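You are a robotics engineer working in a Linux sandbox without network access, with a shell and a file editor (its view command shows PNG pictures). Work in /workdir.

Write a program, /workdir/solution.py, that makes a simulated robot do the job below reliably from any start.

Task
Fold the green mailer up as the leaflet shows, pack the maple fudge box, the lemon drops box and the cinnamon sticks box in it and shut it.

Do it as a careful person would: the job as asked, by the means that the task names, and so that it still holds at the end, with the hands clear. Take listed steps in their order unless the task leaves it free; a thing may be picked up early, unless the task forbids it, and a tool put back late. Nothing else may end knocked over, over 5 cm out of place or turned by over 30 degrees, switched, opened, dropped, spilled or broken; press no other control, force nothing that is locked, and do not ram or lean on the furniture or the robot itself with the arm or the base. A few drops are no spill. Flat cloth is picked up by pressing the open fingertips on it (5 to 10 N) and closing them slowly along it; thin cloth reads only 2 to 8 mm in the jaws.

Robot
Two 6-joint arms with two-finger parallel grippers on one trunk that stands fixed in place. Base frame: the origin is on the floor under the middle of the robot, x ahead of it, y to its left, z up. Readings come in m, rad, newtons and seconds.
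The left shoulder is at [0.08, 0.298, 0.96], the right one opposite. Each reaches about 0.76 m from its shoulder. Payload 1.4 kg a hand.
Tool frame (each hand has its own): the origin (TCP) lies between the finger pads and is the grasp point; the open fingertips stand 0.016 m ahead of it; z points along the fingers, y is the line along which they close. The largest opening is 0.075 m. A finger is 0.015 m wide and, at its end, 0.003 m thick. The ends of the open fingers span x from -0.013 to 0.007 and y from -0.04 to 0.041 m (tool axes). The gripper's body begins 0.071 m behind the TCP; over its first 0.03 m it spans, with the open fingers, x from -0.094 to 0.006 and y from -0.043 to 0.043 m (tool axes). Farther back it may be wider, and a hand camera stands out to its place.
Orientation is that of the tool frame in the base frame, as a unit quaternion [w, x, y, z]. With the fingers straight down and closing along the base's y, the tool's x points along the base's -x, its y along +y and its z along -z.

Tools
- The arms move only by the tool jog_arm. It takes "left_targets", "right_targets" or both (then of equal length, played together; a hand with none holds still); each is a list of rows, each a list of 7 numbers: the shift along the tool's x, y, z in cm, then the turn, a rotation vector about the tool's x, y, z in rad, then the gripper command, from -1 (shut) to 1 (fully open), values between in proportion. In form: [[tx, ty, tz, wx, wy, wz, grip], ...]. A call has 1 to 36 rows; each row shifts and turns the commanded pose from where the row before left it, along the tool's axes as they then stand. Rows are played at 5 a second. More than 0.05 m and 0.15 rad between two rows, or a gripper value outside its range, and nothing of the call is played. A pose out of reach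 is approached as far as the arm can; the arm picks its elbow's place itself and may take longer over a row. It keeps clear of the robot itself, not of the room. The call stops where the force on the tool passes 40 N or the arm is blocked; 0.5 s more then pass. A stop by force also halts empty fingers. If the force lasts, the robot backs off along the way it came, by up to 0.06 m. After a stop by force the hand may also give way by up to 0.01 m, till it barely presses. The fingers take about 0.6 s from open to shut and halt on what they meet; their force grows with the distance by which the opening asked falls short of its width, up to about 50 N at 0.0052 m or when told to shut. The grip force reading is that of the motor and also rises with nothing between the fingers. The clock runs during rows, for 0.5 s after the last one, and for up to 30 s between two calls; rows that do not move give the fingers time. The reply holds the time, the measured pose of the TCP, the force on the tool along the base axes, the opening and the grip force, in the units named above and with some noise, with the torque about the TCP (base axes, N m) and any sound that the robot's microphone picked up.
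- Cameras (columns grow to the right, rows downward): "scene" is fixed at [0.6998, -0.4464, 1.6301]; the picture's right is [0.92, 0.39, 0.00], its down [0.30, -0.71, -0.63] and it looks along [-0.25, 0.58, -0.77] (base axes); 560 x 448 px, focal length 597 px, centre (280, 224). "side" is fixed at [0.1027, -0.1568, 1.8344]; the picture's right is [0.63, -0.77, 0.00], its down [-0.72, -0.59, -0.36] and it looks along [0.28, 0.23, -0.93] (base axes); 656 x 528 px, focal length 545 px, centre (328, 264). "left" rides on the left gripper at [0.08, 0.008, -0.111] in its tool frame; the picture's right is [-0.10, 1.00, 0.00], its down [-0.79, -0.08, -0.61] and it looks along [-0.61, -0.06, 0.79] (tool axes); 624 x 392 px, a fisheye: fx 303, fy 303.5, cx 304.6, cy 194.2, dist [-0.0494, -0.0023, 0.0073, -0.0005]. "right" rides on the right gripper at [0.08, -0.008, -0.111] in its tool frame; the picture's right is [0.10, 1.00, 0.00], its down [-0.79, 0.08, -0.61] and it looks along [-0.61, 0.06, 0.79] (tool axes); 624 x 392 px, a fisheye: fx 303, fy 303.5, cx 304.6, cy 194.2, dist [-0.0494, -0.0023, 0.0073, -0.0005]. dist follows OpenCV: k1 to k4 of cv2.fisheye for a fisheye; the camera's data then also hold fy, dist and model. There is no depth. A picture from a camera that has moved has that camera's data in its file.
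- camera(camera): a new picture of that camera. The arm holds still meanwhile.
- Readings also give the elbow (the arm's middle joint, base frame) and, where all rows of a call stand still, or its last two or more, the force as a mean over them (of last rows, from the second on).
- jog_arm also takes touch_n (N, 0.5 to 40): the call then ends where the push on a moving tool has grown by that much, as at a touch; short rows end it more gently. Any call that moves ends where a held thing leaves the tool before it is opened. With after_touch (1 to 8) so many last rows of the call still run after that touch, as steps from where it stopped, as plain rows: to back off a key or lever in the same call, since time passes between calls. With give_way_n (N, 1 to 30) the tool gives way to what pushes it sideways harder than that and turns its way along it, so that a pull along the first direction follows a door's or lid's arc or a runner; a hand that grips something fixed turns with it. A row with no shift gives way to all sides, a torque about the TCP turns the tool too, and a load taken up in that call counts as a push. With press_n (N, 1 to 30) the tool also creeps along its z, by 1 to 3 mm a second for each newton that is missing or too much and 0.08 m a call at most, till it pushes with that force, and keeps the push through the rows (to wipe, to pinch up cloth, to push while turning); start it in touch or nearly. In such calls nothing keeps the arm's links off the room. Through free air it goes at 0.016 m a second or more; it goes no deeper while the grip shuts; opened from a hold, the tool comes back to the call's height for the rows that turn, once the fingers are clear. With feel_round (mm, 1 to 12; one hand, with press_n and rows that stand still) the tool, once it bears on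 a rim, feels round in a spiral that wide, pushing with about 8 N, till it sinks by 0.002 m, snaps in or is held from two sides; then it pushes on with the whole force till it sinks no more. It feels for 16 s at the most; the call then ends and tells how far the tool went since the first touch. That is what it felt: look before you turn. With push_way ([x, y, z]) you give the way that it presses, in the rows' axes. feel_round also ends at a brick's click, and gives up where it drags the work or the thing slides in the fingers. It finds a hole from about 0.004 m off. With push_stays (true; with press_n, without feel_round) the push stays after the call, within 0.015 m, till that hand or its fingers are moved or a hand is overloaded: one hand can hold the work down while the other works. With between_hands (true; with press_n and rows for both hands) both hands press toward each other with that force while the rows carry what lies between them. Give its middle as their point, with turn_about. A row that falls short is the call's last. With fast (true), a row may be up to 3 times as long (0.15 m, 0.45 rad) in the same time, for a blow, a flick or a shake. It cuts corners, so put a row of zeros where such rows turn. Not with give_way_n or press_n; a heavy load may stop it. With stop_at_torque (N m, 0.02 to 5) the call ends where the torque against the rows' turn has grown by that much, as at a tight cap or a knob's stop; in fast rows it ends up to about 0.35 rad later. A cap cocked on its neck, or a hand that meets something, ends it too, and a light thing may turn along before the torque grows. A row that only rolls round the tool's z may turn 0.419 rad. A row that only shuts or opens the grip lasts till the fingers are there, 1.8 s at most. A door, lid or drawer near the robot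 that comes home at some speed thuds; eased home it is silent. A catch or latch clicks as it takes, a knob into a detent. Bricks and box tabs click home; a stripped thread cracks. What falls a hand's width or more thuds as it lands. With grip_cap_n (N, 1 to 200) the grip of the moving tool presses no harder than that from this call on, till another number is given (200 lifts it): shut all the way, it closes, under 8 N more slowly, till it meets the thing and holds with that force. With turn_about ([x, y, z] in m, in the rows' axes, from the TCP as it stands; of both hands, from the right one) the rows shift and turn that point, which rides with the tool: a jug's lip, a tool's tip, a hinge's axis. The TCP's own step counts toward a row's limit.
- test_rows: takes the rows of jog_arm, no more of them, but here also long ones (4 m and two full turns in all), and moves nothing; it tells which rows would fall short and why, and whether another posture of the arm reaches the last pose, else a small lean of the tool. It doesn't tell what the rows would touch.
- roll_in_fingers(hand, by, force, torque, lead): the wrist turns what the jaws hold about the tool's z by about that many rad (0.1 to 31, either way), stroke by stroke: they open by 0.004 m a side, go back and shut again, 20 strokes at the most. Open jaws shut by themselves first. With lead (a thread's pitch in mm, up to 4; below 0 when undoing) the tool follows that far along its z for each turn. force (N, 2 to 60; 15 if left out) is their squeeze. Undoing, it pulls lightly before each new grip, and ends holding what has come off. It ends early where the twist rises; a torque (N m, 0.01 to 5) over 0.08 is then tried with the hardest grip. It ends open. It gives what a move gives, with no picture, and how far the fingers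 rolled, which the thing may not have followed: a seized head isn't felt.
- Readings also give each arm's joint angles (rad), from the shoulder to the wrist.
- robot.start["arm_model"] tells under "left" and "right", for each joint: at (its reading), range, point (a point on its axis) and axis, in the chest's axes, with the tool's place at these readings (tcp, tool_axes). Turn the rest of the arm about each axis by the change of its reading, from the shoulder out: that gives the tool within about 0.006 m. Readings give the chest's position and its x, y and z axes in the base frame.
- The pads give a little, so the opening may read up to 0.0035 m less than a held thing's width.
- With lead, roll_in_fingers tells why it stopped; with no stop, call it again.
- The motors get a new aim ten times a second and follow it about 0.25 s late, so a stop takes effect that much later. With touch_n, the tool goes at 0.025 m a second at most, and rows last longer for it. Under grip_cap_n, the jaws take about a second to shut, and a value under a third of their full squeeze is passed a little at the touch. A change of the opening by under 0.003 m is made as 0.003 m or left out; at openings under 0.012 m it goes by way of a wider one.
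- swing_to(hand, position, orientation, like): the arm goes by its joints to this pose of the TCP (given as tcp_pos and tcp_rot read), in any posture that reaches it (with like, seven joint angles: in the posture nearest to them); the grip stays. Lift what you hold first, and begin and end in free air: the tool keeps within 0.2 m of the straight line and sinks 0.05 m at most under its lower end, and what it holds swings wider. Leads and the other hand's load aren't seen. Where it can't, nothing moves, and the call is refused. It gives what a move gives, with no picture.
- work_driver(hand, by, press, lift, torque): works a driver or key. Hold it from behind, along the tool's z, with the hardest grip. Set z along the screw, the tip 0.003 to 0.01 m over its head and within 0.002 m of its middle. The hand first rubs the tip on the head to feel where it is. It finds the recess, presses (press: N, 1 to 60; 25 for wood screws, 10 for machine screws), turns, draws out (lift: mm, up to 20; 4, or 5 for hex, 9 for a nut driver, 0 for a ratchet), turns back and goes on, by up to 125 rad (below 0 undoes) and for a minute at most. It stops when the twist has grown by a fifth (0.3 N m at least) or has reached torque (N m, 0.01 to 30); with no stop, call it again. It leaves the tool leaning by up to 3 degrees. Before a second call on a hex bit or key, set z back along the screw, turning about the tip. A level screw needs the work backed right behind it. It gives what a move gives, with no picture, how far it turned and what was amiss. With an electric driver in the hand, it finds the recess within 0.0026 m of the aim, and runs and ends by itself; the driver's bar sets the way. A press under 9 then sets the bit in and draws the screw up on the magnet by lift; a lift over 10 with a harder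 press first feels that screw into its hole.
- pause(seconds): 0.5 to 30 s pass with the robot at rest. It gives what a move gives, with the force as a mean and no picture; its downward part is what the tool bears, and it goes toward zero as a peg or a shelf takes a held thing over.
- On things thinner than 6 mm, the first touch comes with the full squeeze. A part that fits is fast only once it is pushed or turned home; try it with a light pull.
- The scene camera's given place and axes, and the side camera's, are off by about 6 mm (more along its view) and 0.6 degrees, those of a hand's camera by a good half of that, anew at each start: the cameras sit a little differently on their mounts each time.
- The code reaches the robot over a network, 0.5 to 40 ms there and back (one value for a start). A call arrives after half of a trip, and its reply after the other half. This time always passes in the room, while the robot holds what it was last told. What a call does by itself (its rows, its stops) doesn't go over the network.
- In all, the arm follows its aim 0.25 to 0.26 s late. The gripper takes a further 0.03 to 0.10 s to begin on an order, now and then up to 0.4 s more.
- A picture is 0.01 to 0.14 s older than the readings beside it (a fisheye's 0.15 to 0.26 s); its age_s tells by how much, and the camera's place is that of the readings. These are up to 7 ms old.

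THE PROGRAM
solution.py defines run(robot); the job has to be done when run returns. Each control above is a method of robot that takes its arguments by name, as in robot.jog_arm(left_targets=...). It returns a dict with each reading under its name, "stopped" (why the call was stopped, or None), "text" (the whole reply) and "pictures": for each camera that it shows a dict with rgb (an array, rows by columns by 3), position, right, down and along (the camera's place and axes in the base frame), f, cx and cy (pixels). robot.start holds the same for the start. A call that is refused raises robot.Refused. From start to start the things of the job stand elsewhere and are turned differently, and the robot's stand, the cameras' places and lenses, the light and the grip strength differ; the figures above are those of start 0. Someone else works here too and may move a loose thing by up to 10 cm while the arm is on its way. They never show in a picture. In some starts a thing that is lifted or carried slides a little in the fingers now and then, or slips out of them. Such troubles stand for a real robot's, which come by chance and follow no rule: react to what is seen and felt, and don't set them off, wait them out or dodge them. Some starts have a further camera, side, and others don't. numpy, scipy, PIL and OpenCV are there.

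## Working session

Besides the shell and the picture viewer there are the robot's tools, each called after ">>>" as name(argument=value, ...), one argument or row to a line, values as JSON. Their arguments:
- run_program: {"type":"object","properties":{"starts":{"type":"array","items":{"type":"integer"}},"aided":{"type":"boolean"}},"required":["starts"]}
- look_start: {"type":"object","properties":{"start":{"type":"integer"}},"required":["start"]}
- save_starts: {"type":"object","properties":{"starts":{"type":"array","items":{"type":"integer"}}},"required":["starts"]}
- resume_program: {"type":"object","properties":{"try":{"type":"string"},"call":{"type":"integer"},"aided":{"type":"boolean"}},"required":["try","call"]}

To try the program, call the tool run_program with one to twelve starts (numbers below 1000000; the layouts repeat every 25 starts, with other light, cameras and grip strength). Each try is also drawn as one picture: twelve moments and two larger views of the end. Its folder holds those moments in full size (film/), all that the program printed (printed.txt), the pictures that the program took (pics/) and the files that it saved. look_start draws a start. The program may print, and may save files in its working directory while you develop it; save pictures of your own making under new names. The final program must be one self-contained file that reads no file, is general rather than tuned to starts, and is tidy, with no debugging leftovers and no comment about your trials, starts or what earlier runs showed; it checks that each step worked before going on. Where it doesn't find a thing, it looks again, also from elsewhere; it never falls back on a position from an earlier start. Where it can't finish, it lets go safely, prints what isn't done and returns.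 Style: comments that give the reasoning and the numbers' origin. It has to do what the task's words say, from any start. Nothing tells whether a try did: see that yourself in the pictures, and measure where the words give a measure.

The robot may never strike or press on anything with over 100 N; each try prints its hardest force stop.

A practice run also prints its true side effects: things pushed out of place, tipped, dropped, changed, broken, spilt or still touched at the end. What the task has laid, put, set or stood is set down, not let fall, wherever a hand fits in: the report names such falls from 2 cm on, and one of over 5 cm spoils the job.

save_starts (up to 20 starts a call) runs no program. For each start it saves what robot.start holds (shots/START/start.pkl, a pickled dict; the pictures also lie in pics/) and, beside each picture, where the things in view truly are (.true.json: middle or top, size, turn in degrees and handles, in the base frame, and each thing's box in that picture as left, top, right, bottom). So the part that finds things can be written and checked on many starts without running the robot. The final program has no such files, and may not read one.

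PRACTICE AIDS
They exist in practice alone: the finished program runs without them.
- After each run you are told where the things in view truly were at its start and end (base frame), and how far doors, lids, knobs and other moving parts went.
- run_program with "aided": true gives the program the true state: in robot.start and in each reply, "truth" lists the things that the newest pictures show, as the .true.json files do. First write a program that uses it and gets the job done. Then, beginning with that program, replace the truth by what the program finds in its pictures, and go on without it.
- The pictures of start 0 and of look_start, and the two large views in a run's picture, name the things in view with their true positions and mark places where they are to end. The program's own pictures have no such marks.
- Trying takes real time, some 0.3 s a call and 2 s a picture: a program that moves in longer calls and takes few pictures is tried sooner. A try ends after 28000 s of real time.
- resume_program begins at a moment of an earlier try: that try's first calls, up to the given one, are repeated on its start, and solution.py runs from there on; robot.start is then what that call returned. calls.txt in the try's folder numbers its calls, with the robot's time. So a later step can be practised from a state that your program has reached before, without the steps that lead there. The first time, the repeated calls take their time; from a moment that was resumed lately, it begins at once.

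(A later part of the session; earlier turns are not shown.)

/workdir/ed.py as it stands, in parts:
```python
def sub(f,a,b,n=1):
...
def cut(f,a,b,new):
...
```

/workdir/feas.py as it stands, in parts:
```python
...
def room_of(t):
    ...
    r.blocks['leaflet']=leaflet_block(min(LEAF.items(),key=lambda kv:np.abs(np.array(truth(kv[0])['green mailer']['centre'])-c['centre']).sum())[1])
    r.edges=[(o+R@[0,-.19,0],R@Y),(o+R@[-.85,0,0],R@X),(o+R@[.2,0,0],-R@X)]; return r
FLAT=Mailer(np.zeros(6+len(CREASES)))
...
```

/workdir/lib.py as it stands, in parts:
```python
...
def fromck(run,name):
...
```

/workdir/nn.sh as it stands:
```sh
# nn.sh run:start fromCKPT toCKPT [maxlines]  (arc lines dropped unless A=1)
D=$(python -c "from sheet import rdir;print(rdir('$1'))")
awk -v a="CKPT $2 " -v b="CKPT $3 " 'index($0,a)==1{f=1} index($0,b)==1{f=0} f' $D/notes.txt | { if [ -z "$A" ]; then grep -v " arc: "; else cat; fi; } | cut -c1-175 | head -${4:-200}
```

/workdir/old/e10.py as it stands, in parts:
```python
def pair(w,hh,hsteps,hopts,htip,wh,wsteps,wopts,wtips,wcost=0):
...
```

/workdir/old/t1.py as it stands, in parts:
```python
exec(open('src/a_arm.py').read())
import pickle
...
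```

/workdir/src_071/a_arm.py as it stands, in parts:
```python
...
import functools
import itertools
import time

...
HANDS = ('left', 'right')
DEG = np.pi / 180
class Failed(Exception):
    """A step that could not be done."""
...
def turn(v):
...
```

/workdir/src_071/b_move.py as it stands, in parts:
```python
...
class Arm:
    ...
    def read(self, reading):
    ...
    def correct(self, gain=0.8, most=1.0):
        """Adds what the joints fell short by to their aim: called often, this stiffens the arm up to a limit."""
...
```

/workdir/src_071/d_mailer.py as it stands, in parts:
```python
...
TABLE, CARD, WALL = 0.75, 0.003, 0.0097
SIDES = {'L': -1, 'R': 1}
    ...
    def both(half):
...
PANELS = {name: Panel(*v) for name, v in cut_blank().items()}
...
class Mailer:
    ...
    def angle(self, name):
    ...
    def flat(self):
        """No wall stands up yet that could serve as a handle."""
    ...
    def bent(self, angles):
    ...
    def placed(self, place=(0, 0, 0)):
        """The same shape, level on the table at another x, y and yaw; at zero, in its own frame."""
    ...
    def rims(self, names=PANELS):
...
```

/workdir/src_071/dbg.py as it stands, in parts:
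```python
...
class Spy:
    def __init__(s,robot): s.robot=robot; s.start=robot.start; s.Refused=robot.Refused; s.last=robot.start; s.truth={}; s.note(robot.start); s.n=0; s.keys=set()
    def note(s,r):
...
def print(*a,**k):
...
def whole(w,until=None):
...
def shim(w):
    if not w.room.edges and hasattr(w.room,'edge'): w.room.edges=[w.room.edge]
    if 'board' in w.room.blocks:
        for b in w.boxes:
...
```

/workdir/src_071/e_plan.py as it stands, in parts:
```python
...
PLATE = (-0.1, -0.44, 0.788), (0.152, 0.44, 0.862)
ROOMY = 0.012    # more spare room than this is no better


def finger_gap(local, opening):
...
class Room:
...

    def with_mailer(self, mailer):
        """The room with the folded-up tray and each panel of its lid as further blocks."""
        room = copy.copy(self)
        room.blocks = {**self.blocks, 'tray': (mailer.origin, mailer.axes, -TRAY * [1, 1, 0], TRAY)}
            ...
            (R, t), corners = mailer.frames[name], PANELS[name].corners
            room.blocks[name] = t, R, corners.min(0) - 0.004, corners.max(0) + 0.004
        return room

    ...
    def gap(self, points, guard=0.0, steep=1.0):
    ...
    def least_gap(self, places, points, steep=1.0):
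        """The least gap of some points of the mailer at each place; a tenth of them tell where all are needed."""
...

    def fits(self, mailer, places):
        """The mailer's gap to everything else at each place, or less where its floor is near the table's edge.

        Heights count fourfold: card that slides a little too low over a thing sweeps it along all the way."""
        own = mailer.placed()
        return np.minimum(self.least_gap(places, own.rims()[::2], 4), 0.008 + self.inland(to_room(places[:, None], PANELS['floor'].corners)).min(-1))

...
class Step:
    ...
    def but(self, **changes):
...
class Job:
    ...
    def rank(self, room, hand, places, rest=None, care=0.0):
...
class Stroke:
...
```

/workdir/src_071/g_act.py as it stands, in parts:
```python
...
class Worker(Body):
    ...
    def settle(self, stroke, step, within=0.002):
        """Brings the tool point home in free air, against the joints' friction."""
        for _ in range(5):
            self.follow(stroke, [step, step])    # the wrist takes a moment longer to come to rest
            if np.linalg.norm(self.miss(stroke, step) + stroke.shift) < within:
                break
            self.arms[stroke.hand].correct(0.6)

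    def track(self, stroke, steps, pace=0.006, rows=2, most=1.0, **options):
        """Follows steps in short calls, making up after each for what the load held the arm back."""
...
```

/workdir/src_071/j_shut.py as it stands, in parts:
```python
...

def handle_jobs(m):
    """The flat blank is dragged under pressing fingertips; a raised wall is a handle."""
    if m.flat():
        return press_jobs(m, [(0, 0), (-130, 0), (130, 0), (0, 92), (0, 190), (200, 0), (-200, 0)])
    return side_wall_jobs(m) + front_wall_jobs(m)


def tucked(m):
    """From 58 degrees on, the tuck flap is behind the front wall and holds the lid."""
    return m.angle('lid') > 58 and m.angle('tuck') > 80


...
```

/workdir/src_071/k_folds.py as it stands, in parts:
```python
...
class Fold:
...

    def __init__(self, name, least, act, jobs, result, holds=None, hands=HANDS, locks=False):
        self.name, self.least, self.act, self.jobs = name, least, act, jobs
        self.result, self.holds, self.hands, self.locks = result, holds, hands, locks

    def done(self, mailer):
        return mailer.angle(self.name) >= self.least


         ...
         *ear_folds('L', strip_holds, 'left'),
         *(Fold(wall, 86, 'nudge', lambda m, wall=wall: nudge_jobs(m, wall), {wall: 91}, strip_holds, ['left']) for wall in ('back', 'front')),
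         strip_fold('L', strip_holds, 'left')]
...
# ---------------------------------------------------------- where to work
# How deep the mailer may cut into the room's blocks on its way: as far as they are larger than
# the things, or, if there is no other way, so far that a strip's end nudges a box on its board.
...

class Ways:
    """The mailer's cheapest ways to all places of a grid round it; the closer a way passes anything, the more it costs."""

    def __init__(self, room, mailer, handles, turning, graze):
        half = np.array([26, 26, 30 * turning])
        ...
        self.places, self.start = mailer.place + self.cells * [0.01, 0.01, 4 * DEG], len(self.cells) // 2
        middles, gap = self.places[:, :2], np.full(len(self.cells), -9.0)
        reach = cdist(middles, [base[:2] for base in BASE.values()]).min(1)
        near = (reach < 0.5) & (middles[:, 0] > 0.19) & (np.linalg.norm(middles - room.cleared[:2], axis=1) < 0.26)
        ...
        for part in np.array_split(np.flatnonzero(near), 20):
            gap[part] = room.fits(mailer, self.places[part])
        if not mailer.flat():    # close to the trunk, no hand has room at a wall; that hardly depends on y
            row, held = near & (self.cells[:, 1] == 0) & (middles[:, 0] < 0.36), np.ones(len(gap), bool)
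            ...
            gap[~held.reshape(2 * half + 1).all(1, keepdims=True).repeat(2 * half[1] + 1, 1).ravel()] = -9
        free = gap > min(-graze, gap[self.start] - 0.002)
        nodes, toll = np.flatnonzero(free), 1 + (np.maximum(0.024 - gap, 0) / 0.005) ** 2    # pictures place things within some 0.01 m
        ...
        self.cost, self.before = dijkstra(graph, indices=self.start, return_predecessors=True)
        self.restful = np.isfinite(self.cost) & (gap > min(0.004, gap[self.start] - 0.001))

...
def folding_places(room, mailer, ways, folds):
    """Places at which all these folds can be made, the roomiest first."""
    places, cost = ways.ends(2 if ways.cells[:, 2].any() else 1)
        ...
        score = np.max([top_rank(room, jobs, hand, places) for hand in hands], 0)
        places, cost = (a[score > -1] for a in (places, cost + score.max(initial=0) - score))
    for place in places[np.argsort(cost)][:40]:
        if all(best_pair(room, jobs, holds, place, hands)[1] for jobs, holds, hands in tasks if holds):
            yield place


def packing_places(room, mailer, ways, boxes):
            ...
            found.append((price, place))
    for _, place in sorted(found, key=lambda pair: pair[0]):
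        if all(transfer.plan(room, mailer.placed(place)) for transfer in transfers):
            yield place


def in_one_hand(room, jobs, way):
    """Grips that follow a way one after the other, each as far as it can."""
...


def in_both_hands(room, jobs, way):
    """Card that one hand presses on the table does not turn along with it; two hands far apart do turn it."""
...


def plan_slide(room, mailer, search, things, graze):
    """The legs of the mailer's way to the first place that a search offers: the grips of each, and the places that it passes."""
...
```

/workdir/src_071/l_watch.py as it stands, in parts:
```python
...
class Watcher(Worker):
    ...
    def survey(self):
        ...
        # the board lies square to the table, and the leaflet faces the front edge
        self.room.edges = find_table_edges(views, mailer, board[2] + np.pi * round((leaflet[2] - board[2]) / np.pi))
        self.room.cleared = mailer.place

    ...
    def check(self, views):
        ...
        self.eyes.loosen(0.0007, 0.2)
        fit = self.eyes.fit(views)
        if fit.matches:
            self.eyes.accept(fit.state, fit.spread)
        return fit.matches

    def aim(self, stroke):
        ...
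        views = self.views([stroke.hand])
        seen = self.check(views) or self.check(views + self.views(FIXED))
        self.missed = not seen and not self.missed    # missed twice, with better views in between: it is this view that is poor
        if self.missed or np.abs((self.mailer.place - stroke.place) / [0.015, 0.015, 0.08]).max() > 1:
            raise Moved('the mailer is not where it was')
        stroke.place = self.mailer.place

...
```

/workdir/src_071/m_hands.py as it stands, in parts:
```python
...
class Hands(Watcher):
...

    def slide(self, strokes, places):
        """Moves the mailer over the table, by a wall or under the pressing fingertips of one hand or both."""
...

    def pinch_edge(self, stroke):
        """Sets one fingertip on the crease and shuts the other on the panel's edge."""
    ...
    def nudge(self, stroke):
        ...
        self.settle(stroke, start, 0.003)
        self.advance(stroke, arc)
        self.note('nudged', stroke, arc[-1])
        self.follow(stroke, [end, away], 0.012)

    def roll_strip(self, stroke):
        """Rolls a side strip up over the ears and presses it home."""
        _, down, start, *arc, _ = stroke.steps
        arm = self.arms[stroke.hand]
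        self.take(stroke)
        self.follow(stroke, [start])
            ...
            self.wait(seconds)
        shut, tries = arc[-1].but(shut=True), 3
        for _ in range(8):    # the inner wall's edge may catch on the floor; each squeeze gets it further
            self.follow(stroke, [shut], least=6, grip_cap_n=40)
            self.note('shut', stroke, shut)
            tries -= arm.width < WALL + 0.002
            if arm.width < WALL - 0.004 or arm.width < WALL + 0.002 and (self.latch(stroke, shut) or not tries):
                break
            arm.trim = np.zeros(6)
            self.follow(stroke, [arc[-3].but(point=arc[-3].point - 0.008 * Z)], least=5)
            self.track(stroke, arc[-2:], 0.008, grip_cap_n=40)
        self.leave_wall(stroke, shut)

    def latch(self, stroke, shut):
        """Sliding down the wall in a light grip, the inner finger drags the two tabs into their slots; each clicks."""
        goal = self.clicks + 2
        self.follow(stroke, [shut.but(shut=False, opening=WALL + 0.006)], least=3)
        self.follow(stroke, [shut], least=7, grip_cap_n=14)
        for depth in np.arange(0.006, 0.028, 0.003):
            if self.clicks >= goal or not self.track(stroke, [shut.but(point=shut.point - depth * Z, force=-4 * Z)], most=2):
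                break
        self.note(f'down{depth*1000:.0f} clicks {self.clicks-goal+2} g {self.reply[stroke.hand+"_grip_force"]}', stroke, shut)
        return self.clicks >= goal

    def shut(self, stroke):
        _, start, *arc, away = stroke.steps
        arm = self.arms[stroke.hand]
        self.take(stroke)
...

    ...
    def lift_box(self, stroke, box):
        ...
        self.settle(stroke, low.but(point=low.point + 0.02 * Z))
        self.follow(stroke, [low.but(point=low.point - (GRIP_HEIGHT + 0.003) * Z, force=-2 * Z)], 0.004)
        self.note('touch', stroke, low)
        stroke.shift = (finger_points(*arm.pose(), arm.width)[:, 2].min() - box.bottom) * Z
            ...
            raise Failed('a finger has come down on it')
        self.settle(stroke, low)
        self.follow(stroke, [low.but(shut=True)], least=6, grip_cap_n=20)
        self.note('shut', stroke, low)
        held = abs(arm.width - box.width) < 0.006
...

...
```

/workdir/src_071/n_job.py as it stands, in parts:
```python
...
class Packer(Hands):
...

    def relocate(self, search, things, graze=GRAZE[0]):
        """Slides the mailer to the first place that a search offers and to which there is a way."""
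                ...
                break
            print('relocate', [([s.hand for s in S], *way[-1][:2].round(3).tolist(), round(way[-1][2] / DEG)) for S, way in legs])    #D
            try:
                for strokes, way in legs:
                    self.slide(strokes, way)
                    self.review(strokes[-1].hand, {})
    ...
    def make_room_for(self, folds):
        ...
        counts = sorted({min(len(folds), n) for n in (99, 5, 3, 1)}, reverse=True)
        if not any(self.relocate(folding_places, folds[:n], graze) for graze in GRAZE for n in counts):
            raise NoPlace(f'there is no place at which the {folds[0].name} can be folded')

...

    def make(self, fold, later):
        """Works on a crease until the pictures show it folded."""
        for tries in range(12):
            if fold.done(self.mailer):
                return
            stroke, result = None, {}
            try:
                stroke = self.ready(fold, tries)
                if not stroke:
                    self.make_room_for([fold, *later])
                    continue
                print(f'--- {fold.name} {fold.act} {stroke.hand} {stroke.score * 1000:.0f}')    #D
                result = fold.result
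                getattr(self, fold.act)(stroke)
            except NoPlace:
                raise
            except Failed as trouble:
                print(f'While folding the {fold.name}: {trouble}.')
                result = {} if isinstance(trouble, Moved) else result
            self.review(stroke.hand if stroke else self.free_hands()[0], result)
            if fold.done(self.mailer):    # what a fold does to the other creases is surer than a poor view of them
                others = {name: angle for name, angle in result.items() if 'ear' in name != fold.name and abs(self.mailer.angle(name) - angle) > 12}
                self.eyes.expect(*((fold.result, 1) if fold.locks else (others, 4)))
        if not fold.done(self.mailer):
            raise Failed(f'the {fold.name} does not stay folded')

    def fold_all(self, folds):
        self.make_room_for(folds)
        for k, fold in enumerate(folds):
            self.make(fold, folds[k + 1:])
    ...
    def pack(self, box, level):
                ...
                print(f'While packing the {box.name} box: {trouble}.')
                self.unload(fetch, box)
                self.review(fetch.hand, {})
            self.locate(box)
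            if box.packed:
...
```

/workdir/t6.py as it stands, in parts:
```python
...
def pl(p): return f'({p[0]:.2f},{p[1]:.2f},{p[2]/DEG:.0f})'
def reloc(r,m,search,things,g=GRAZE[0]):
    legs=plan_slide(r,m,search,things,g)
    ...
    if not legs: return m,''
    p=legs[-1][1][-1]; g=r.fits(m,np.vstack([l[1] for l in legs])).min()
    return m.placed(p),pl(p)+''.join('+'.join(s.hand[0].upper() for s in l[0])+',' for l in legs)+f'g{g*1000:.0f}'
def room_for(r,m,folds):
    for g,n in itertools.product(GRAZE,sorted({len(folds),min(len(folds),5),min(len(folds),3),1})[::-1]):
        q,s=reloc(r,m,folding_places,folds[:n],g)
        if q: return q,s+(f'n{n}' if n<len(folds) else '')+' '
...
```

```bash
cd /workdir && cat ed.py && cat > p1.py <<'E'
from ed import *
# side blocks, wider lid blocks, tilted carry
sub('e_plan.py','''    def with_mailer(self, mailer):
        """The room with the folded-up tray and each panel of its lid as further blocks."""
''','''    def set_edges(self, edges):
        """Beside the table, there may be things that are somewhat higher than its top."""
        self.edges = edges
        for side, (point, way) in zip(SIDES, edges[1:]):
            self.blocks[side] = point - 0.025 * way, np.c_[way, np.cross(Z, way), Z], np.array([-0.5, -1, -0.5]), np.array([0, 1, 0.065])

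    def with_mailer(self, mailer):
        """The room with the folded-up tray and each panel of its lid as further blocks, as wide as a far-reaching hand strays."""
''')
sub('e_plan.py','corners.min(0) - 0.004, corners.max(0) + 0.004','corners.min(0) - 0.013, corners.max(0) + 0.013')
sub('e_plan.py','''    def fits(self, mailer, places):''','''    def fits(self, mailer, places, tilted=False):''')
sub('e_plan.py','''        own = mailer.placed()
        return np.minimum(self.least_gap(places, own.rims()[::2], 4),''','''        rims = mailer.placed().rims()[::2]
        rims[:, 2] += tilted * np.maximum(0, (rims - [-0.2, -0.057, 0]) @ [TILT, -TILT / 2, 0])    # the left strip and the lid still drag
        return np.minimum(self.least_gap(places, rims, 4),''')
sub('e_plan.py','''ROOMY = 0.012    # more spare room than this is no better
''','''ROOMY = 0.012    # more spare room than this is no better
TILT = 0.14    # rad; carried by its front wall with the right side up by this, the blank clears the boxes on their board
''')
sub('l_watch.py','self.room.edges = find_table_edges(views, mailer, board[2] + np.pi * round((leaflet[2] - board[2]) / np.pi))','self.room.set_edges(find_table_edges(views, mailer, board[2] + np.pi * round((leaflet[2] - board[2]) / np.pi)))')
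sub('/workdir/feas.py','r.edges=[(o+R@[0,-.19,0],R@Y),(o+R@[-.85,0,0],R@X),(o+R@[.2,0,0],-R@X)]; return r','r.set_edges([(o+R@[0,-.19,0],R@Y),(o+R@[-.83,0,0],R@X),(o+R@[.18,0,0],-R@X)]); return r')
sub('dbg.py',"    if not w.room.edges and hasattr(w.room,'edge'): w.room.edges=[w.room.edge]\n","    if w.room.edges: w.room.set_edges(w.room.edges)\n")
# aim
sub('l_watch.py','''        seen = self.check(views) or self.check(views + self.views(FIXED))
''','''        seen = self.check(views)
        if not seen:
            views += self.views(FIXED)
            seen = self.check(views) or self.believe(self.find_again(views, {}))
''')
sub('l_watch.py','''        fit = self.eyes.fit(views)
        if fit.matches:
            self.eyes.accept(fit.state, fit.spread)
        return fit.matches
''','''        return self.believe(self.eyes.fit(views))

    def believe(self, fit):
        if fit.matches:
            self.eyes.accept(fit.state, fit.spread)
        return fit.matches
''')
# settle flag, box grip on the board
sub('g_act.py','''        """Brings the tool point home in free air, against the joints' friction."""''','''        """Brings the tool point home in free air, against the joints' friction. Tells whether it has got there."""''')
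sub('g_act.py','''< within:
                break
            self.arms[stroke.hand].correct(0.6)
''','''< within:
                return True
            self.arms[stroke.hand].correct(0.6)
        return False
''')
sub('m_hands.py','''        self.follow(stroke, [low.but(point=low.point - (GRIP_HEIGHT + 0.003) * Z, force=-2 * Z)], 0.004)
''','''        touching, trim = low.but(point=low.point - (GRIP_HEIGHT + 0.003) * Z, force=-2 * Z), arm.trim
        self.follow(stroke, [touching], 0.004)
''')
sub('m_hands.py','''        self.settle(stroke, low)
        self.follow(stroke, [low.but(shut=True)], least=6, grip_cap_n=20)
''','''        if not self.settle(stroke, low, 0.003):    # far out, the shoulder's friction leaves the height open by 0.01 m; the board does not
            arm.trim, stroke.shift, low = trim, np.zeros(3), touching
            self.follow(stroke, [low], 0.004, 2)
        self.follow(stroke, [low.but(shut=True)], least=6, grip_cap_n=20)
''')
# nudge
sub('m_hands.py','''        self.advance(stroke, arc)
        self.note('nudged\'''','''        self.advance(stroke, arc + arc[-1:] * 2)    # each repeat makes up for more of the joints' friction
        self.note('nudged\'''')
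# strip
cut('m_hands.py','''        shut, tries = arc[-1].but(shut=True), 3''','''    def shut(self, stroke):''','''        shut, tries = arc[-1].but(shut=True), 3
        for k in range(8):    # the inner wall's edge may catch on the floor; each squeeze of the rising jaws gets it further
            self.follow(stroke, [shut], least=6, grip_cap_n=40)
            self.note('shut', stroke, shut)
            if WALL - 0.004 < arm.width < WALL + 0.002:
                self.latch(stroke, shut, goal)
                tries -= 1
            if self.clicks >= goal or not tries or arm.width < WALL - 0.004:
                break
            arm.trim = np.zeros(6)
            self.follow(stroke, [arc[-3].but(point=arc[-3].point - min(0.008 + 0.003 * k, 0.017) * Z)], least=5)
            self.track(stroke, arc[-2:], 0.008, grip_cap_n=40)
        self.leave_wall(stroke, shut)
        if self.clicks < goal and tries:
            raise Failed('the inner wall has not gone home')

    def latch(self, stroke, shut, goal):
        """Sliding down the wall in a light grip, the inner finger drags the two tabs into their slots; each clicks."""
        self.follow(stroke, [shut.but(shut=False, opening=WALL + 0.006)], least=3)
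        self.follow(stroke, [shut], least=7, grip_cap_n=14)
        for depth in np.arange(0.006, 0.028, 0.003):
            if self.clicks >= goal or not self.track(stroke, [shut.but(point=shut.point - depth * Z, force=-4 * Z)], most=2):
                break
        self.note(f'down{depth*1000:.0f} clicks {self.clicks-goal+2} g {self.reply[stroke.hand+"_grip_force"]}', stroke, shut)

''')
sub('m_hands.py','''        _, down, start, *arc, _ = stroke.steps
        arm = self.arms[stroke.hand]
''','''        _, down, start, *arc, _ = stroke.steps
        arm, goal = self.arms[stroke.hand], self.clicks + 2
''')
# slide
cut('m_hands.py','    def slide(self, strokes, places):','    def pinch_edge','''    def slide(self, strokes, places, tilted):
        """Moves the mailer over the table, by a wall or under the pressing fingertips of one hand or both."""
        grips = {}
        for hand in set(HANDS) - {stroke.hand for stroke in strokes}:
            self.park(hand)
        try:
            for stroke in strokes:
                down = stroke.steps[-1]
                self.grab(stroke, 0 if down.shut else DRAG_PRESS)
                grips[stroke] = down.but(force=0 * Z, point=down.point + 0.002 * Z) if down.shut else down.but(force=-DRAG_PRESS * Z)
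            (self.carry if tilted else self.drag)(grips, places)
            self.eyes.moved_to(places[-1] - np.mean([self.miss(*pair) for pair in grips.items()], 0) * [1, 1, 0])
        finally:
            for stroke in grips:
                self.holder, stroke.shift = stroke, -self.miss(stroke, stroke.steps[-1])
                self.release()

    def carry(self, grips, places):
        """Drags the blank by its front wall with its right side up, and sets it down again."""
        (stroke, low), = grips.items()
        stroke.shift = np.zeros(3)
        high = low.but(point=low.point + TILT * (low.point[0] + 0.27) * Z, swing=turn(-TILT * Y) @ low.swing)
        self.settle(stroke, high, 0.003)
        self.note('lifted', stroke, high)
        self.drag({stroke: high}, places)
        self.track(stroke, [low, low], 0.008)
        self.note('lowered', stroke, low)

''')
# folds
sub('k_folds.py','''    def __init__(self, name, least, act, jobs, result, holds=None, hands=HANDS, locks=False):
        self.name, self.least, self.act, self.jobs = name, least, act, jobs
        self.result, self.holds, self.hands, self.locks = result, holds, hands, locks

    def done(self, mailer):
        return mailer.angle(self.name) >= self.least
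''','''    def __init__(self, name, least, act, jobs, result, holds=None, hands=HANDS, locks=False, easing=0):
        self.name, self.least, self.act, self.jobs = name, least, act, jobs
        self.result, self.holds, self.hands, self.locks = result, holds, hands, locks
        self.easing = easing    # degrees less will do with each try: pictures tell an angle no better than that

    def done(self, mailer, tries):
        return mailer.angle(self.name) >= self.least - self.easing * tries
''')
sub('k_folds.py',"{wall: 91}, strip_holds, ['left']) for","{wall: 91}, strip_holds, ['left'], easing=1.5) for")
cut('k_folds.py','# How deep the mailer may cut','class Ways:','''GRAZE = 0.006    # the room's blocks are this much larger than the things, so a way may cut into them that far


''')
sub('k_folds.py','def __init__(self, room, mailer, handles, turning, graze):','def __init__(self, room, mailer, handles, turning, tilted):')
sub('k_folds.py','''        middles, gap = self.places[:, :2], np.full(len(self.cells), -9.0)
''','''        middles, (gap, level) = self.places[:, :2], np.full((2, len(self.cells)), -9.0)
''')
sub('k_folds.py','''            gap[part] = room.fits(mailer, self.places[part])
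''','''            level[part] = room.fits(mailer, self.places[part])
            gap[part] = room.fits(mailer, self.places[part], True) if tilted else level[part]
''')
sub('k_folds.py','free = gap > min(-graze,','free = gap > min(-GRAZE,')
sub('k_folds.py','''        self.restful = np.isfinite(self.cost) & (gap > min(0.004, gap[self.start] - 0.001))''','''        self.restful = np.isfinite(self.cost) & (level > min(0.004, level[self.start] - 0.001))''')
cut('k_folds.py','def in_one_hand(','def in_both_hands','''def in_one_hand(room, jobs, way, stops=True):
    """Grips that follow a way one after the other, each as far as it can and the mailer may be let go."""
    ranks, legs, at = [(job, hand, job.rank(room, hand, way)) for job in jobs for hand in HANDS], [], 0
    counts = np.arange(1, len(way) + 1) * stops
    while at < len(way) - 1:
        end, score, k, job, hand = max(((counts[at:][worst > -1].max(initial=0), worst[worst > -1].min(initial=1), k, job, hand) for job, hand, rank in ranks
                                        for k, worst in enumerate(np.minimum.accumulate(rank[at:]).T)), key=lambda found: found[:2])
        if end < at + 2:
            return None
        legs.append(([Stroke(job, hand, k, score, way[at])], way[at + 1:end]))
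        at = end - 1
    return legs


''')
s=open('src/k_folds.py').read(); s=s[:s.index('def plan_slide(')]+'''def plan_slide(room, mailer, search, things, tilted):
    """The legs of the mailer's way to the first place that a search offers: the grips of each, and the places that it passes."""
    jobs = [job for job in (front_wall_jobs if tilted else handle_jobs)(mailer.placed()) if len(job.kept)]
    for turning in (False, True)[not mailer.flat():]:
        ways = Ways(room, mailer, jobs, turning, tilted)
        for way in map(ways.to, itertools.islice(search(room, mailer, ways, things), 12)):
            if len(way) == 1:
                return []
            if jobs:
                stops = (room.fits(mailer, way) > 0) | (not tilted) | (np.arange(len(way)) == len(way) - 1)
                legs = in_both_hands(room, jobs, way) if mailer.flat() else in_one_hand(room, jobs, way, stops)
                if legs:
                    return legs
    return None
'''; open('src/k_folds.py','w').write(s)
sub('n_job.py','def relocate(self, search, things, graze=GRAZE[0]):','def relocate(self, search, things, tilted=False):')
sub('n_job.py','search, things, graze)','search, things, tilted)')
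sub('n_job.py','self.slide(strokes, way)','self.slide(strokes, way, tilted)')
sub('n_job.py','''        if not any(self.relocate(folding_places, folds[:n], graze) for graze in GRAZE for n in counts):''','''        tilts = (False, True) if not self.mailer.flat() and self.mailer.angle('back') < 30 else (False,)    # a raised back wall makes it stiff and short
        if not any(self.relocate(folding_places, folds[:n], tilted) for n in counts for tilted in tilts):''')
cut('n_job.py','    def make(self, fold, later):','    def fold_all','''    def make(self, fold, later):
        """Works on a crease until the pictures show it folded and, if it locks, until it has been heard or felt to."""
        loose = False
        for tries in range(13):
            if fold.done(self.mailer, tries) and not loose:
                return
            if tries == 12:
                raise Failed(f'the {fold.name} does not stay folded')
            stroke, result = None, {}
            try:
                stroke = self.ready(fold, tries)
                if not stroke:
                    self.make_room_for([fold, *later])
                    continue
                print(f'--- {fold.name} {fold.act} {stroke.hand} {stroke.score * 1000:.0f}')    #D
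                result, loose = fold.result, fold.locks
                getattr(self, fold.act)(stroke)
                loose = False
            except NoPlace:
                raise
            except Failed as trouble:
                print(f'While folding the {fold.name}: {trouble}.')
                result = {} if isinstance(trouble, Moved) else result
            self.review(stroke.hand if stroke else self.free_hands()[0], result)
            if fold.done(self.mailer, tries) and not loose:    # what a fold does to the other creases is surer than a poor view of them
                others = {name: angle for name, angle in result.items() if 'ear' in name != fold.name and abs(self.mailer.angle(name) - angle) > 12}
                self.eyes.expect(*((fold.result, 1) if fold.locks else (others, 4)))

''')
sub('n_job.py','''                self.unload(fetch, box)
                self.review(fetch.hand, {})
            self.locate(box)''','''                self.unload(fetch, box)
            self.review(fetch.hand, {})
            self.locate(box)''')
sub('/workdir/t6.py','g=GRAZE[0]):','g=False):')
sub('/workdir/t6.py','g=r.fits(m,np.vstack([l[1] for l in legs])).min()','t="T"*g; g=r.fits(m,np.vstack([l[1] for l in legs]),g).min()')
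sub('/workdir/t6.py',"f'g{g*1000:.0f}'","f'{t}g{g*1000:.0f}'")
sub('/workdir/t6.py','for g,n in itertools.product(GRAZE,sorted({len(folds),min(len(folds),5),min(len(folds),3),1})[::-1]):','for n,g in itertools.product(sorted({len(folds),min(len(folds),5),min(len(folds),3),1})[::-1],(False,True) if not m.flat() and m.angle("back")<30 else (False,)):')
E
python p1.py && python lint.py; export OMP_NUM_THREADS=1; (PH=FA python t6.py 2 19 13 > t6a.txt &  PH=FA python t6.py 4 9 11 > t6b.txt; wait); cat t6a.txt t6b.txt
```

```text
def sub(f,a,b,n=1):
    f='/workdir/src/'+f+('' if f.endswith('.py') else '.py') if '/' not in f else f
    s=open(f).read(); assert s.count(a)>=1,(f,a); open(f,'w').write(s.replace(a,b) if n==0 else s.replace(a,b,n))
def cut(f,a,b,new):
    "replace from the start of a up to (not including) b; b=None: to the end"
    f='/workdir/src/'+f+('' if f.endswith('.py') else '.py') if '/' not in f else f
    s=open(f).read(); i=s.index(a); j=len(s) if b is None else s.index(b,i+1); open(f,'w').write(s[:i]+new+s[j:])
unknown self attrs {'__dict__', 'chance'}
unused globals ['Panel', 'VERBOSE', 'cmp', 'run', 'snap', 'sync']
unused methods ['__getattr__', 'ang', 'frame']
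unused attrs []
2 (0.24,0.21,-25) | F (0.32,0.17,7)R+L,g9 l12l2l12 4s | A (0.28,0.23,-97)L,L,Tg11n5 l12l4r10l9l-2 (0.32,0.15,-97)L,g15n3 l-0l-3l10l10 (0.32,0.25,-73)L,g19 l7 39s
19 (0.28,0.17,-41) | F (0.32,0.15,-1)R+L,g8 l12l2l12 5s | A (0.28,0.23,-113)L,L,L,g1n5 l12l9r10l1l2 (0.34,0.13,-89)L,g12 l-0l-3l12l10l7 25s
13 (0.28,0.19,-17) | F (0.32,0.17,-1)R+L,g16 l12l2l12 4s | A (0.32,0.21,-97)L,g4n5 l12l9r10l9l7 (0.34,0.09,-97)L,g20 l-0l-3l10l10l3 24s
4 (0.42,-0.14,-80) | F (0.36,-0.00,-80)R,g16 l2l2r12 2s | A (0.36,-0.04,-104)L,g48 l10l9r10l7l11l-0l-4l11l8l3 12s
9 (0.32,0.04,-82) | F (0.33,0.21,-82)L,g12 l-1l2l12 2s | A (0.31,0.07,-114)L,g18 l12l9r10l9l8l-0l-3l10l10l7 12s
11 (0.43,-0.18,-81) | F (0.36,0.04,-81)R,g-0 l0l2r10 2s | A (0.36,-0.06,-105)L,g50 l10l9r10l4l11l-0l-4l11l8l7 11s
```

```bash
cd /workdir && cat > t56.py <<'E'
from feas import *
for a in sys.argv[1:]:
    if ':' in a: w=fromck(a,'F'); r,m=w.room,w.mailer
    else: r=room_of(truth(int(a))); m=FLAT.placed(r.cleared)
    jobs=[j for j in handle_jobs(m.placed()) if len(j.kept)]; print(a,(m.place*[1,1,1/DEG]).round(2))
    for turning in (False,True):
        W=Ways(r,m,jobs,turning,False)
        for q in itertools.islice(folding_places(r,m,W,FRONT),2):
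            sh=FLAT; out=[]
            N=q+np.array([[0,0,0],[.008,0,0],[-.008,0,0],[0,.008,0],[0,-.008,0],[0,0,.06],[0,0,-.06]])
            for f in FRONT:
                out.append((np.max([j.rank(r,h,N).max(1,initial=-1) for j in f.jobs(sh) for h in HANDS],0)*1000).clip(-9).round().astype(int).tolist()); sh=sh.bent(f.result)
            way=W.to(q); legs=in_both_hands(r,jobs,way) if len(way)>1 else []
            print('  ',turning,(q*[1,1,1/DEG]).round(2),'fit',round(r.fits(m,way).min()*1000),out,legs and [[(s.hand[0],*(s.steps[-1].point[:2]*1000).round().tolist(),round(s.score*1000)) for s in l[0]] for l in legs])
E
export OMP_NUM_THREADS=1; python t56.py 9 71:59 4 71:54 11; sh nn.sh 71:59 F end 40 | grep -v "look\|hold:" | cut -c1-150; sh nn.sh 71:54 F end 70 | grep -v "look\|rolled\|touch\|press\|felt\|KEY" | cut -c1-150
```

```text
9 [0.32 0.04 -82]
   False [0.33 0.21 -82] fit 5 [[-1, -9, -9, -1, -2, 0, -9], [2, 2, -9, 2, 2, 2, 2], [12, 12, 12, 12, 12, 12, 12]] [[('l', 0.0, 0.0, 12)]]
   False [0.33 0.22 -82] fit 5 [[-1, -9, -9, 0, -1, 1, -2], [2, 2, -9, 2, 2, 2, 2], [12, 12, 12, 12, 12, 12, 12]] [[('l', 0.0, 0.0, 12)]]
   True [0.34 0.18 -58] fit 5 [[10, 9, 10, 10, 10, 10, 9], [2, 2, 2, 2, 2, 2, 2], [12, 10, 12, 12, 12, 12, 12]] [[('r', 200.0, 0.0, 12), ('l', -130.0, 0.0, 12)]]
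   True [0.34 0.2 -58] fit 5 [[10, 8, 10, 10, 10, 10, 9], [2, 2, 2, 2, 2, 2, 2], [12, 12, 12, 12, 12, 12, 12]] [[('r', 200.0, 0.0, 12), ('l', -130.0, 0.0, 12)]]
71:59 [0.32 0.05 -80.85]
   False [0.33 0.23 -80.85] fit 0 [[1, -9, -2, 1, 0, 2, -1], [2, 2, 0, 2, 2, 2, 2], [12, 12, 12, 12, 12, 12, 12]] [[('l', 0.0, 0.0, 12)]]
   False [0.33 0.24 -80.85] fit 0 [[1, -9, -2, 1, 1, 2, -1], [2, 2, -9, 2, 2, 2, 2], [12, 12, 12, 12, 12, 12, 12]] [[('l', 0.0, 0.0, 12)]]
   True [0.32 0.21 -72.85] fit 0 [[9, 5, 5, 9, 9, 8, 6], [2, 2, 2, 2, 2, 2, 2], [12, 12, 12, 12, 12, 12, 12]] [[('r', 200.0, 0.0, 12), ('l', -200.0, 0.0, 12)]]
   True [0.32 0.23 -72.85] fit 0 [[9, 5, 5, 9, 9, 8, 5], [2, 2, 2, 2, 2, 2, 2], [12, 12, 12, 12, 12, 12, 12]] [[('r', 200.0, 0.0, 12), ('l', -200.0, 0.0, 12)]]
4 [0.42 -0.14 -80]
   False [0.36 0 -80] fit 9 [[2, -2, -9, 3, 2, -2, -9], [2, -1, 2, 2, 0, 2, -1], [12, 12, 12, 12, 12, 12, 12]] [[('r', 0.0, 0.0, 12)]]
   False [0.36 0.01 -80] fit 9 [[3, -1, -9, 2, 2, -2, -9], [2, -1, 2, 2, 2, 2, -1], [11, 10, 12, 10, 12, 12, 10]] [[('r', 0.0, 0.0, 12)]]
   True [0.38 0.02 -64] fit 9 [[12, 12, 5, 12, 12, 5, 9], [2, 2, 2, 2, 2, 2, 2], [12, 12, 12, 12, 12, 12, 12]] [[('r', 200.0, 0.0, 12), ('l', -200.0, 0.0, 12)]]
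   True [0.38 0 -64] fit 9 [[12, 12, 4, 12, 12, 5, 8], [2, 2, 2, 2, 2, 2, 2], [12, 12, 12, 12, 12, 12, 12]] [[('r', 200.0, 0.0, 12), ('l', -200.0, 0.0, 12)]]
71:54 [0.41 -0.14 -79.99]
   False [0.33 -0.18 -79.99] fit 2 [[-2, -9, -9, -9, -9, -9, -1], [2, 2, 1, 2, 2, 2, 2], [12, 12, 12, 12, 12, 12, 12]] [[('r', 0.0, 0.0, 12)]]
   False [0.35 0 -79.99] fit 2 [[0, 0, -9, 0, 0, 0, -9], [2, -1, 2, 2, 2, 2, -1], [12, 12, 12, 11, 12, 12, 11]] [[('r', 0.0, 0.0, 12)]]
   True [0.39 -0.12 -120] fit 2 [[12, 10, 12, 12, 12, 10, 12], [2, 2, 2, 2, 2, 2, 2], [12, 10, 12, 10, 12, 12, 11]] [[('r', 200.0, 0.0, 12), ('l', -200.0, 0.0, 12)]]
   True [0.39 -0.14 -120] fit 2 [[12, 10, 12, 12, 11, 10, 12], [2, 2, 2, 2, 2, 2, 2], [12, 12, 12, 12, 12, 12, 12]] [[('r', 200.0, 0.0, 12), ('l', -200.0, 0.0, 12)]]
11 [0.43 -0.18 -81]
   False [0.36 0.04 -81] fit -9 [[0, -9, -1, 1, 0, 2, -9], [2, 2, 2, 2, 2, 2, 1], [10, 10, 10, 8, 10, 10, 6]] [[('r', 0.0, 0.0, 12)]]
   False [0.36 -0.01 -81] fit -9 [[-2, -9, 0, -2, -9, 3, -9], [-1, -1, 1, -1, -1, 2, -1], [12, 12, 12, 12, 12, 12, 12]] [[('r', 0.0, 0.0, 12)]]
   True [0.37 -0.1 -113] fit -9 [[12, 9, 6, 12, 12, 7, 7], [2, 2, 2, 2, 2, 2, 2], [12, 12, 9, 12, 12, 12, 7]] [[('r', 200.0, 0.0, 12), ('l', -200.0, 0.0, 12)]]
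   True [0.37 -0.12 -113] fit -9 [[12, 9, 6, 12, 11, 7, 7], [2, 2, 2, 2, 2, 2, 2], [12, 12, 10, 12, 12, 12, 8]] [[('r', 200.0, 0.0, 12), ('l', -200.0, 0.0, 12)]]
CKPT F call 37 clock 72.1 wall 71
relocate [(['left'], 0.326, 0.268, -81)]
  45 slid: off [-3 -6 0] w 70.0 F [3 -6 8]  moved [-121 8 -12]
  46 slid: off [-1 -3 0] w 70.3 F [-3 -7 8]  moved [-119 13 -12]
   51 see0 519/549 [] [-6 8 1]  | 
CKPT F0 call 51 clock 95.5 wall 98
relocate [(['left'], 0.335, 0.296, -92)]
  59 slid: off [2 5 2] w 70.0 F [3 -8 8]  moved [-61 6 -3]
  60 slid: off [1 -2 2] w 69.6 F [5 7 11]  moved [-64 4 -3]
   65 see0 475/493 [] [-6 8 1]  | 
relocate [(['left'], 0.335, 0.298, -94)]
  73 slid: off [7 -6 3] w 69.6 F [5 -8 10]  moved [-9 17 1]
  74 slid: off [1 0 2] w 69.6 F [6 -7 9]  moved [-10 22 3]
   79 see0 476/500 [] [-6 9 1]  | 
relocate [(['left'], 0.353, 0.296, -90)]
  87 slid: off [7 -17 2] rot [-3 -1 1] w 69.6 F [4 -10 10]  moved [8 14 0]
  88 slid: off [0 -3 2] w 69.6 F [4 -8 8]  moved [8 20 2]
   93 see0 451/472 [] [-6 10 1]  | 
relocate [(['left'], 0.346, 0.288, -87)]
  101 slid: off [9 -4 2] w 69.3 F [5 -9 11]  moved [10 7 -1]
  102 slid: off [-3 2 1] w 69.6 F [5 -4 8]  moved [9 7 -1]
   107 see0 450/470 [] [-6 10 1]  | 
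relocate [(['left'], 0.347, 0.289, -87)]
  115 slid: off [8 -4 2] w 69.6 F [7 -10 10]  moved [10 7 -1]
  116 slid: off [-1 2 1] w 69.6 F [5 -6 8]  moved [10 7 -1]
   121 see0 444/465 [] [-6 11 2]  | 
relocate [(['left'], 0.348, 0.29, -87)]
CKPT F call 37 clock 70.7 wall 58
relocate [(['right'], 0.334, -0.178, -80)]
  44 hold: off [0 -1 0] w 69.9 F [-1 3 11]  moved [3 2 0]
  45 slid: off [2 -2 0] w 69.9 F [-3 6 5]  moved [17 -53 1]
   50 see0 589/610 [] [-5 3 0]  | 
CKPT F0 call 50 clock 87.6 wall 72
relocate [(['right'], 0.361, 0.009, -79)]
  57 hold: off [1 0 1] w 69.9 F [-1 1 10]  moved [4 4 0]
  58 slid: off [0 5 2] w 69.6 F [8 -6 8]  moved [-106 19 -4]
  59 slid: off [1 2 3] w 69.6 F [0 7 12]  moved [-106 19 -4]
   64 see0 536/552 [] [-4 4 0]  | 
relocate [(['left'], 0.355, 0.041, -82)]
  72 hold: off [-1 -1 0] w 69.9 F [0 -1 11]  moved [4 3 0]
  73 slid: off [-5 0 0] w 69.9 F [8 3 4]  moved [-50 8 -1]
  74 slid: off [6 1 1] w 69.9 F [-4 -2 2]  moved [-45 9 0]
  75 slid: off [-6 0 0] w 70.3 F [6 1 4]  moved [-54 6 -1]
  76 slid: off [21 10 5] rot [3 -4 0] w 69.9 F [-3 -2 0]  moved [-51 8 -1]
  77 slid: off [-15 -6 0] w 70.3 F [6 4 4]  moved [-74 -4 -1]
   83 see0 476/496 [] [-4 4 0]  | 
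relocate [(['left'], 0.351, 0.041, -83)]
  90 hold: off [1 -3 1] w 69.9 F [2 3 12]  moved [5 4 0]
  91 slid: off [0 -1 2] w 69.6 F [7 2 5]  moved [-10 13 -1]
   96 see0 486/505 [] [-4 4 0]  | 
--- front pinch_ear left -2
left hand   row 1 (row 1: the arm would meet the robot's body; short by 0.013 m and 0.07 rad)
left hand   row 5 (row 5: the arm would meet the robot's body; short by 0.006 m and 0.017 rad)
  115 shut: off [2 -3 1] w 67.7 F [0 0 4]  moved [5 5 0]
left hand   row 2 (row 2: the arm would meet the robot's body; short by 0.016 m and 0.07 rad)
While folding the front: the edge has slipped out of the pinch.
   123 see0 458/473 ['front 1'] [-5 4 0]  | 
--- front pinch_ear left -3
left hand   row 1 (row 1: the arm would meet the robot's body; short by 0.012 m and 0.052 rad)
left hand   row 5 (row 5: the arm would meet the robot's body; short by 0.006 m and 0.017 rad)
  141 shut: off [0 -1 2] w 67.3 F [1 -1 5]  moved [5 4 0]
left hand   row 2 (row 2: the arm would meet the robot's body; short by 0.014 m and 0.07 rad)
   153 see0 416/439 ['front 24'] [-5 4 0]  | front=24 feL=-1
CKPT F1 call 153 clock 209.0 wall 177
--- front raise_front left 2
```

```bash
cd /workdir && head -30 src/a_arm.py && cat > p2.py <<'E'
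from ed import *
cut('j_shut.py','def handle_jobs(m):','def tucked(m):','''def handle_jobs(m):
    return side_wall_jobs(m) + front_wall_jobs(m)


def drag_jobs(m):
    """Where no wall serves as a handle, card that lies flat is dragged under pressing fingertips."""
    spots = [(0, 0), (-130, 0), (130, 0), (0, 92), (0, 190), (200, 0), (-200, 0)]
    return press_jobs(m, [spot for spot in spots if m.gap(m.at(*spot, 1.5), PANELS) < 0.003])


''')
sub('k_folds.py','''        if not mailer.flat():    # close to the trunk''','''        if handles:    # close to the trunk''')
sub('k_folds.py','''    """Places at which all these folds can be made, the roomiest first."""''','''    """Places at which all these folds can be made, each with its cost, the roomiest first."""''')
sub('k_folds.py','cost + score.max(initial=0) - score))','cost - score))')
sub('k_folds.py','''    for place in places[np.argsort(cost)][:40]:
        if all(best_pair(room, jobs, holds, place, hands)[1] for jobs, holds, hands in tasks if holds):
            yield place
''','''    for k in np.argsort(cost)[:40]:
        if all(best_pair(room, jobs, holds, places[k], hands)[1] for jobs, holds, hands in tasks if holds):
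            yield cost[k], places[k]
''')
sub('k_folds.py','''    for _, place in sorted(found, key=lambda pair: pair[0]):
        if all(transfer.plan(room, mailer.placed(place)) for transfer in transfers):
            yield place
''','''    for price, place in sorted(found, key=lambda pair: pair[0]):
        if all(transfer.plan(room, mailer.placed(place)) for transfer in transfers):
            yield price, place
''')
cut('k_folds.py','def plan_slide(',None,'''def plan_slide(room, mailer, search, things, pressed):
    """The legs of the mailer's way to the best place that a search offers: the grips of each, the places that it passes, and whether it is tilted.

    Turning the blank with both hands, or tilting it, has to gain some room to be worth the trouble."""
    def offers(handles, turning, tilted, trouble):
        jobs = [job for job in handles(mailer.placed()) if len(job.kept)]
        ways = Ways(room, mailer, [] if pressed else jobs, turning, tilted)
        for cost, place in itertools.islice(search(room, mailer, ways, things), 12):
            yield cost + trouble, ways.to(place), jobs, tilted
    kinds = [(drag_jobs, False, False, 0), (drag_jobs, True, False, 0.008)] if pressed else [(handle_jobs, True, False, 0)]
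    if not pressed and mailer.angle('back') < 30:
        kinds.append((front_wall_jobs, True, True, 0.01))
    for _, way, jobs, tilted in heapq.merge(*(offers(*kind) for kind in kinds), key=lambda offer: offer[0]):
        if len(way) == 1:
            return []
        stops = (room.fits(mailer, way) > 0) | (not tilted) | (np.arange(len(way)) == len(way) - 1)
        legs = jobs and (in_both_hands(room, jobs, way) if pressed else in_one_hand(room, jobs, way, stops))
        if legs:
            return [(strokes, part, tilted and room.fits(mailer, part).min() < ROOMY) for strokes, part in legs]
    return None
''')
sub('a_arm.py','import itertools\n','import heapq\nimport itertools\n')
sub('n_job.py','def relocate(self, search, things, tilted=False):','def relocate(self, search, things, pressed=False):')
sub('n_job.py','search, things, tilted)','search, things, pressed)')
sub('n_job.py','for strokes, way in legs:','for strokes, way, tilted in legs:')
sub('n_job.py','round(way[-1][2] / DEG)) for S, way in legs]','round(way[-1][2] / DEG), t) for S, way, t in legs]')
cut('n_job.py','        tilts = (False, True)','            raise NoPlace','''        if not any(self.relocate(folding_places, folds[:n], pressed) for pressed in (False, True)[int(self.mailer.flat()):] for n in counts):
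''')
sub('/workdir/t6.py','t="T"*g; g=r.fits(m,np.vstack([l[1] for l in legs]),g).min()','t="T"*sum(l[2] for l in legs); g=min(r.fits(m,l[1],l[2]).min() for l in legs)')
cut('/workdir/t6.py','for n,g in itertools','        q,s=reloc(r,m,folding','for g,n in itertools.product((False,True)[int(m.flat()):],sorted({len(folds),min(len(folds),5),min(len(folds),3),1})[::-1]):\n')
E
python p2.py && python lint.py; export OMP_NUM_THREADS=1; (PH=FA python t6.py 2 19 13 > t6a.txt &  PH=FA python t6.py 4 9 11 > t6b.txt; wait); cat t6a.txt t6b.txt
```

```text
import copy
import functools
import itertools
import time

import cv2
import numpy as np
from scipy.ndimage import gaussian_filter, map_coordinates
from scipy.sparse import csr_matrix
from scipy.sparse.csgraph import dijkstra
from scipy.spatial.distance import cdist
from scipy.spatial.transform import Rotation, Slerp

X, Y, Z = np.eye(3)
HANDS = ('left', 'right')
DEG = np.pi / 180


class Failed(Exception):
    """A step that could not be done."""


class Moved(Failed):
    """A thing is not where it was, so the step was not begun."""


class NoPlace(Failed):
    """The arms cannot do a step, wherever the mailer is put."""


unknown self attrs {'chance', '__dict__'}
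unused globals ['Panel', 'VERBOSE', 'cmp', 'run', 'snap', 'sync']
unused methods ['__getattr__', 'ang', 'frame']
unused attrs []
2 (0.24,0.21,-25) | F (0.32,0.17,7)R+L,g9 l12l2l12 3s | A (0.28,0.23,-97)L,L,TTg11n5 l12l4r10l9l-2 (0.32,0.15,-97)L,g15n3 l-0l-3l10l10 (0.32,0.25,-73)L,g19 l7 34s
19 (0.28,0.17,-41) | F (0.32,0.15,-1)R+L,g8 l12l2l12 5s | A (0.30,0.23,-105)L,Tg13n5 l8l8r10l9l6 (0.34,0.13,-89)L,g18 l-0l-3l12l10l7 34s
13 (0.28,0.19,-17) | F (0.32,0.17,-1)R+L,g16 l12l2l12 4s | A (0.32,0.21,-97)L,Tg13n5 l12l9r10l9l7 (0.34,0.09,-97)L,g20 l-0l-3l10l10l3 30s
4 (0.42,-0.14,-80) | F (0.38,0.02,-64)R+L,g16 l12l2r12 9s | A (0.36,-0.04,-104)L,g48 l10l9r10l7l11l-0l-4l11l8l3 19s
9 (0.32,0.04,-82) | F (0.34,0.18,-58)R+L,g13 l10l2l12 9s | A (0.30,0.06,-114)L,g23 l12l9r10l9l8l-0l-3l10l10l7 22s
11 (0.43,-0.18,-81) | F (0.37,-0.10,-113)R+L,g-0 r12r2r12 7s | A (0.35,-0.06,-105)L,g40 l10l9r10l7l11l-0l-4l11l8l7 25s
```

```bash
cd /workdir && cat x_run.py mk.sh && cat > x_t.py <<'E'
def main(w):
    whole(w, 'A1')
E
sh mk.sh x_t.py 71:52/A
```

```text
def verr(w,st):
    t=tm(w.robot); m=Mailer(st[MAILER]); fr=LOG[-1]['fresh']; ab=lambda n:n.replace('front ear ','fe').replace('back ear ','be').replace(' ','')
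    return str(((m.place-t.place)*[1e3,1e3,1/DEG]).round())+' '+' '.join(f"{ab(n)}:{t.angle(n):.0f}>{m.angle(n):.0f}" for n in CREASES if abs(t.angle(n)-m.angle(n))>4 and tname(n) in fr and n[:3]!='top')
def judged(w,k,f,main):
    if w.robot.truth: say(f"   {w.robot.n} see{k} {f.found.sum()}/{len(f.found)}{'' if f.matches else ' NO'}{'' if all(map(f.sure_of,main)) else ' ??'}",[f'{n} {f.state[INDEX[n]]/DEG:.0f}' for n in main],verr(w,f.state),'|',angs(w.robot))
    else: say(f"   {w.robot.n} see{k} {f.found.sum()}/{len(f.found)}{'' if f.matches else ' NO'}{'' if all(map(f.sure_of,main)) else ' ??'}",[f'{n} {f.state[INDEX[n]]/DEG:.0f}' for n in main])
def aimed(w,box,score,p):
    if not w.robot.truth: return
    b=true_box(w.robot.truth,box.name); say('     aim',round(score,2),((p-b.place)[:2]*1000).round(1),round(((p[2]-b.place[2])/DEG+90)%180-90,1))
Watcher.judged,Watcher.aimed=judged,aimed
_check,_inspect,_locate=Watcher.check,Watcher.inspect,Watcher.locate
def check(w,views):
    h=views[0].name; rel=lambda:loc(w,w.arms[h].pose()[0]); b=rel(); ok=_check(w,views); say('   look',w.robot.n,h,len(views),'' if ok else 'NO MATCH',(rel()-b).round(0),verr(w,w.eyes.state) if w.robot.truth else ''); return ok
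def inspect(w,hand,result):
    w.info=dict(before=w.eyes.state.copy(),result=result); _inspect(w,hand,result); w.info=None
def locate(w,box):
    w.info=dict(box=box.name); _locate(w,box); w.info=None
    if w.robot.truth: b=true_box(w.robot.truth,box.name); say('    ',w.robot.n,box.name,box.packed,'true',loc(w,np.r_[b.place[:2],b.bottom]),round((b.place[2]-w.mailer.yaw)/DEG),'tilt',w.robot.truth[box.name+' box']['tilt'],'err',((box.place-b.place)[:2]*1000).round())
Watcher.check,Watcher.inspect,Watcher.locate=check,inspect,locate
def main(w): whole(w)
# usage: mk.sh exp.py [run:start/ckpt ...]
cd /workdir; cat src/[a-w]_*.py src/dbg.py $1 > solution.py; shift
for s in "$@"; do D=$(python -c "from sheet import rdir;print(rdir('${s%/*}'))"); echo "CK.append('$(base64 -w0 $D/ck_${s#*/}.pkl)')" >> solution.py; echo $(basename $D) $(grep "CKPT ${s#*/} " $D/notes.txt); done
python -c "import ast;ast.parse(open('solution.py').read())"
071_start52 CKPT A call 166 clock 274.6 wall 241
```

```bash
cd /workdir && cat > mkt.sh <<'E'
# usage: mkt.sh UNTIL [run:start/ckpt ...]
cd /workdir; (cat x_run.py; echo "def main(w): whole(w,'$1')") > x_t.py; shift; sh mk.sh x_t.py "$@"
E
sh mkt.sh A1 71:52/A
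```

```text
071_start52 CKPT A call 166 clock 274.6 wall 241
```

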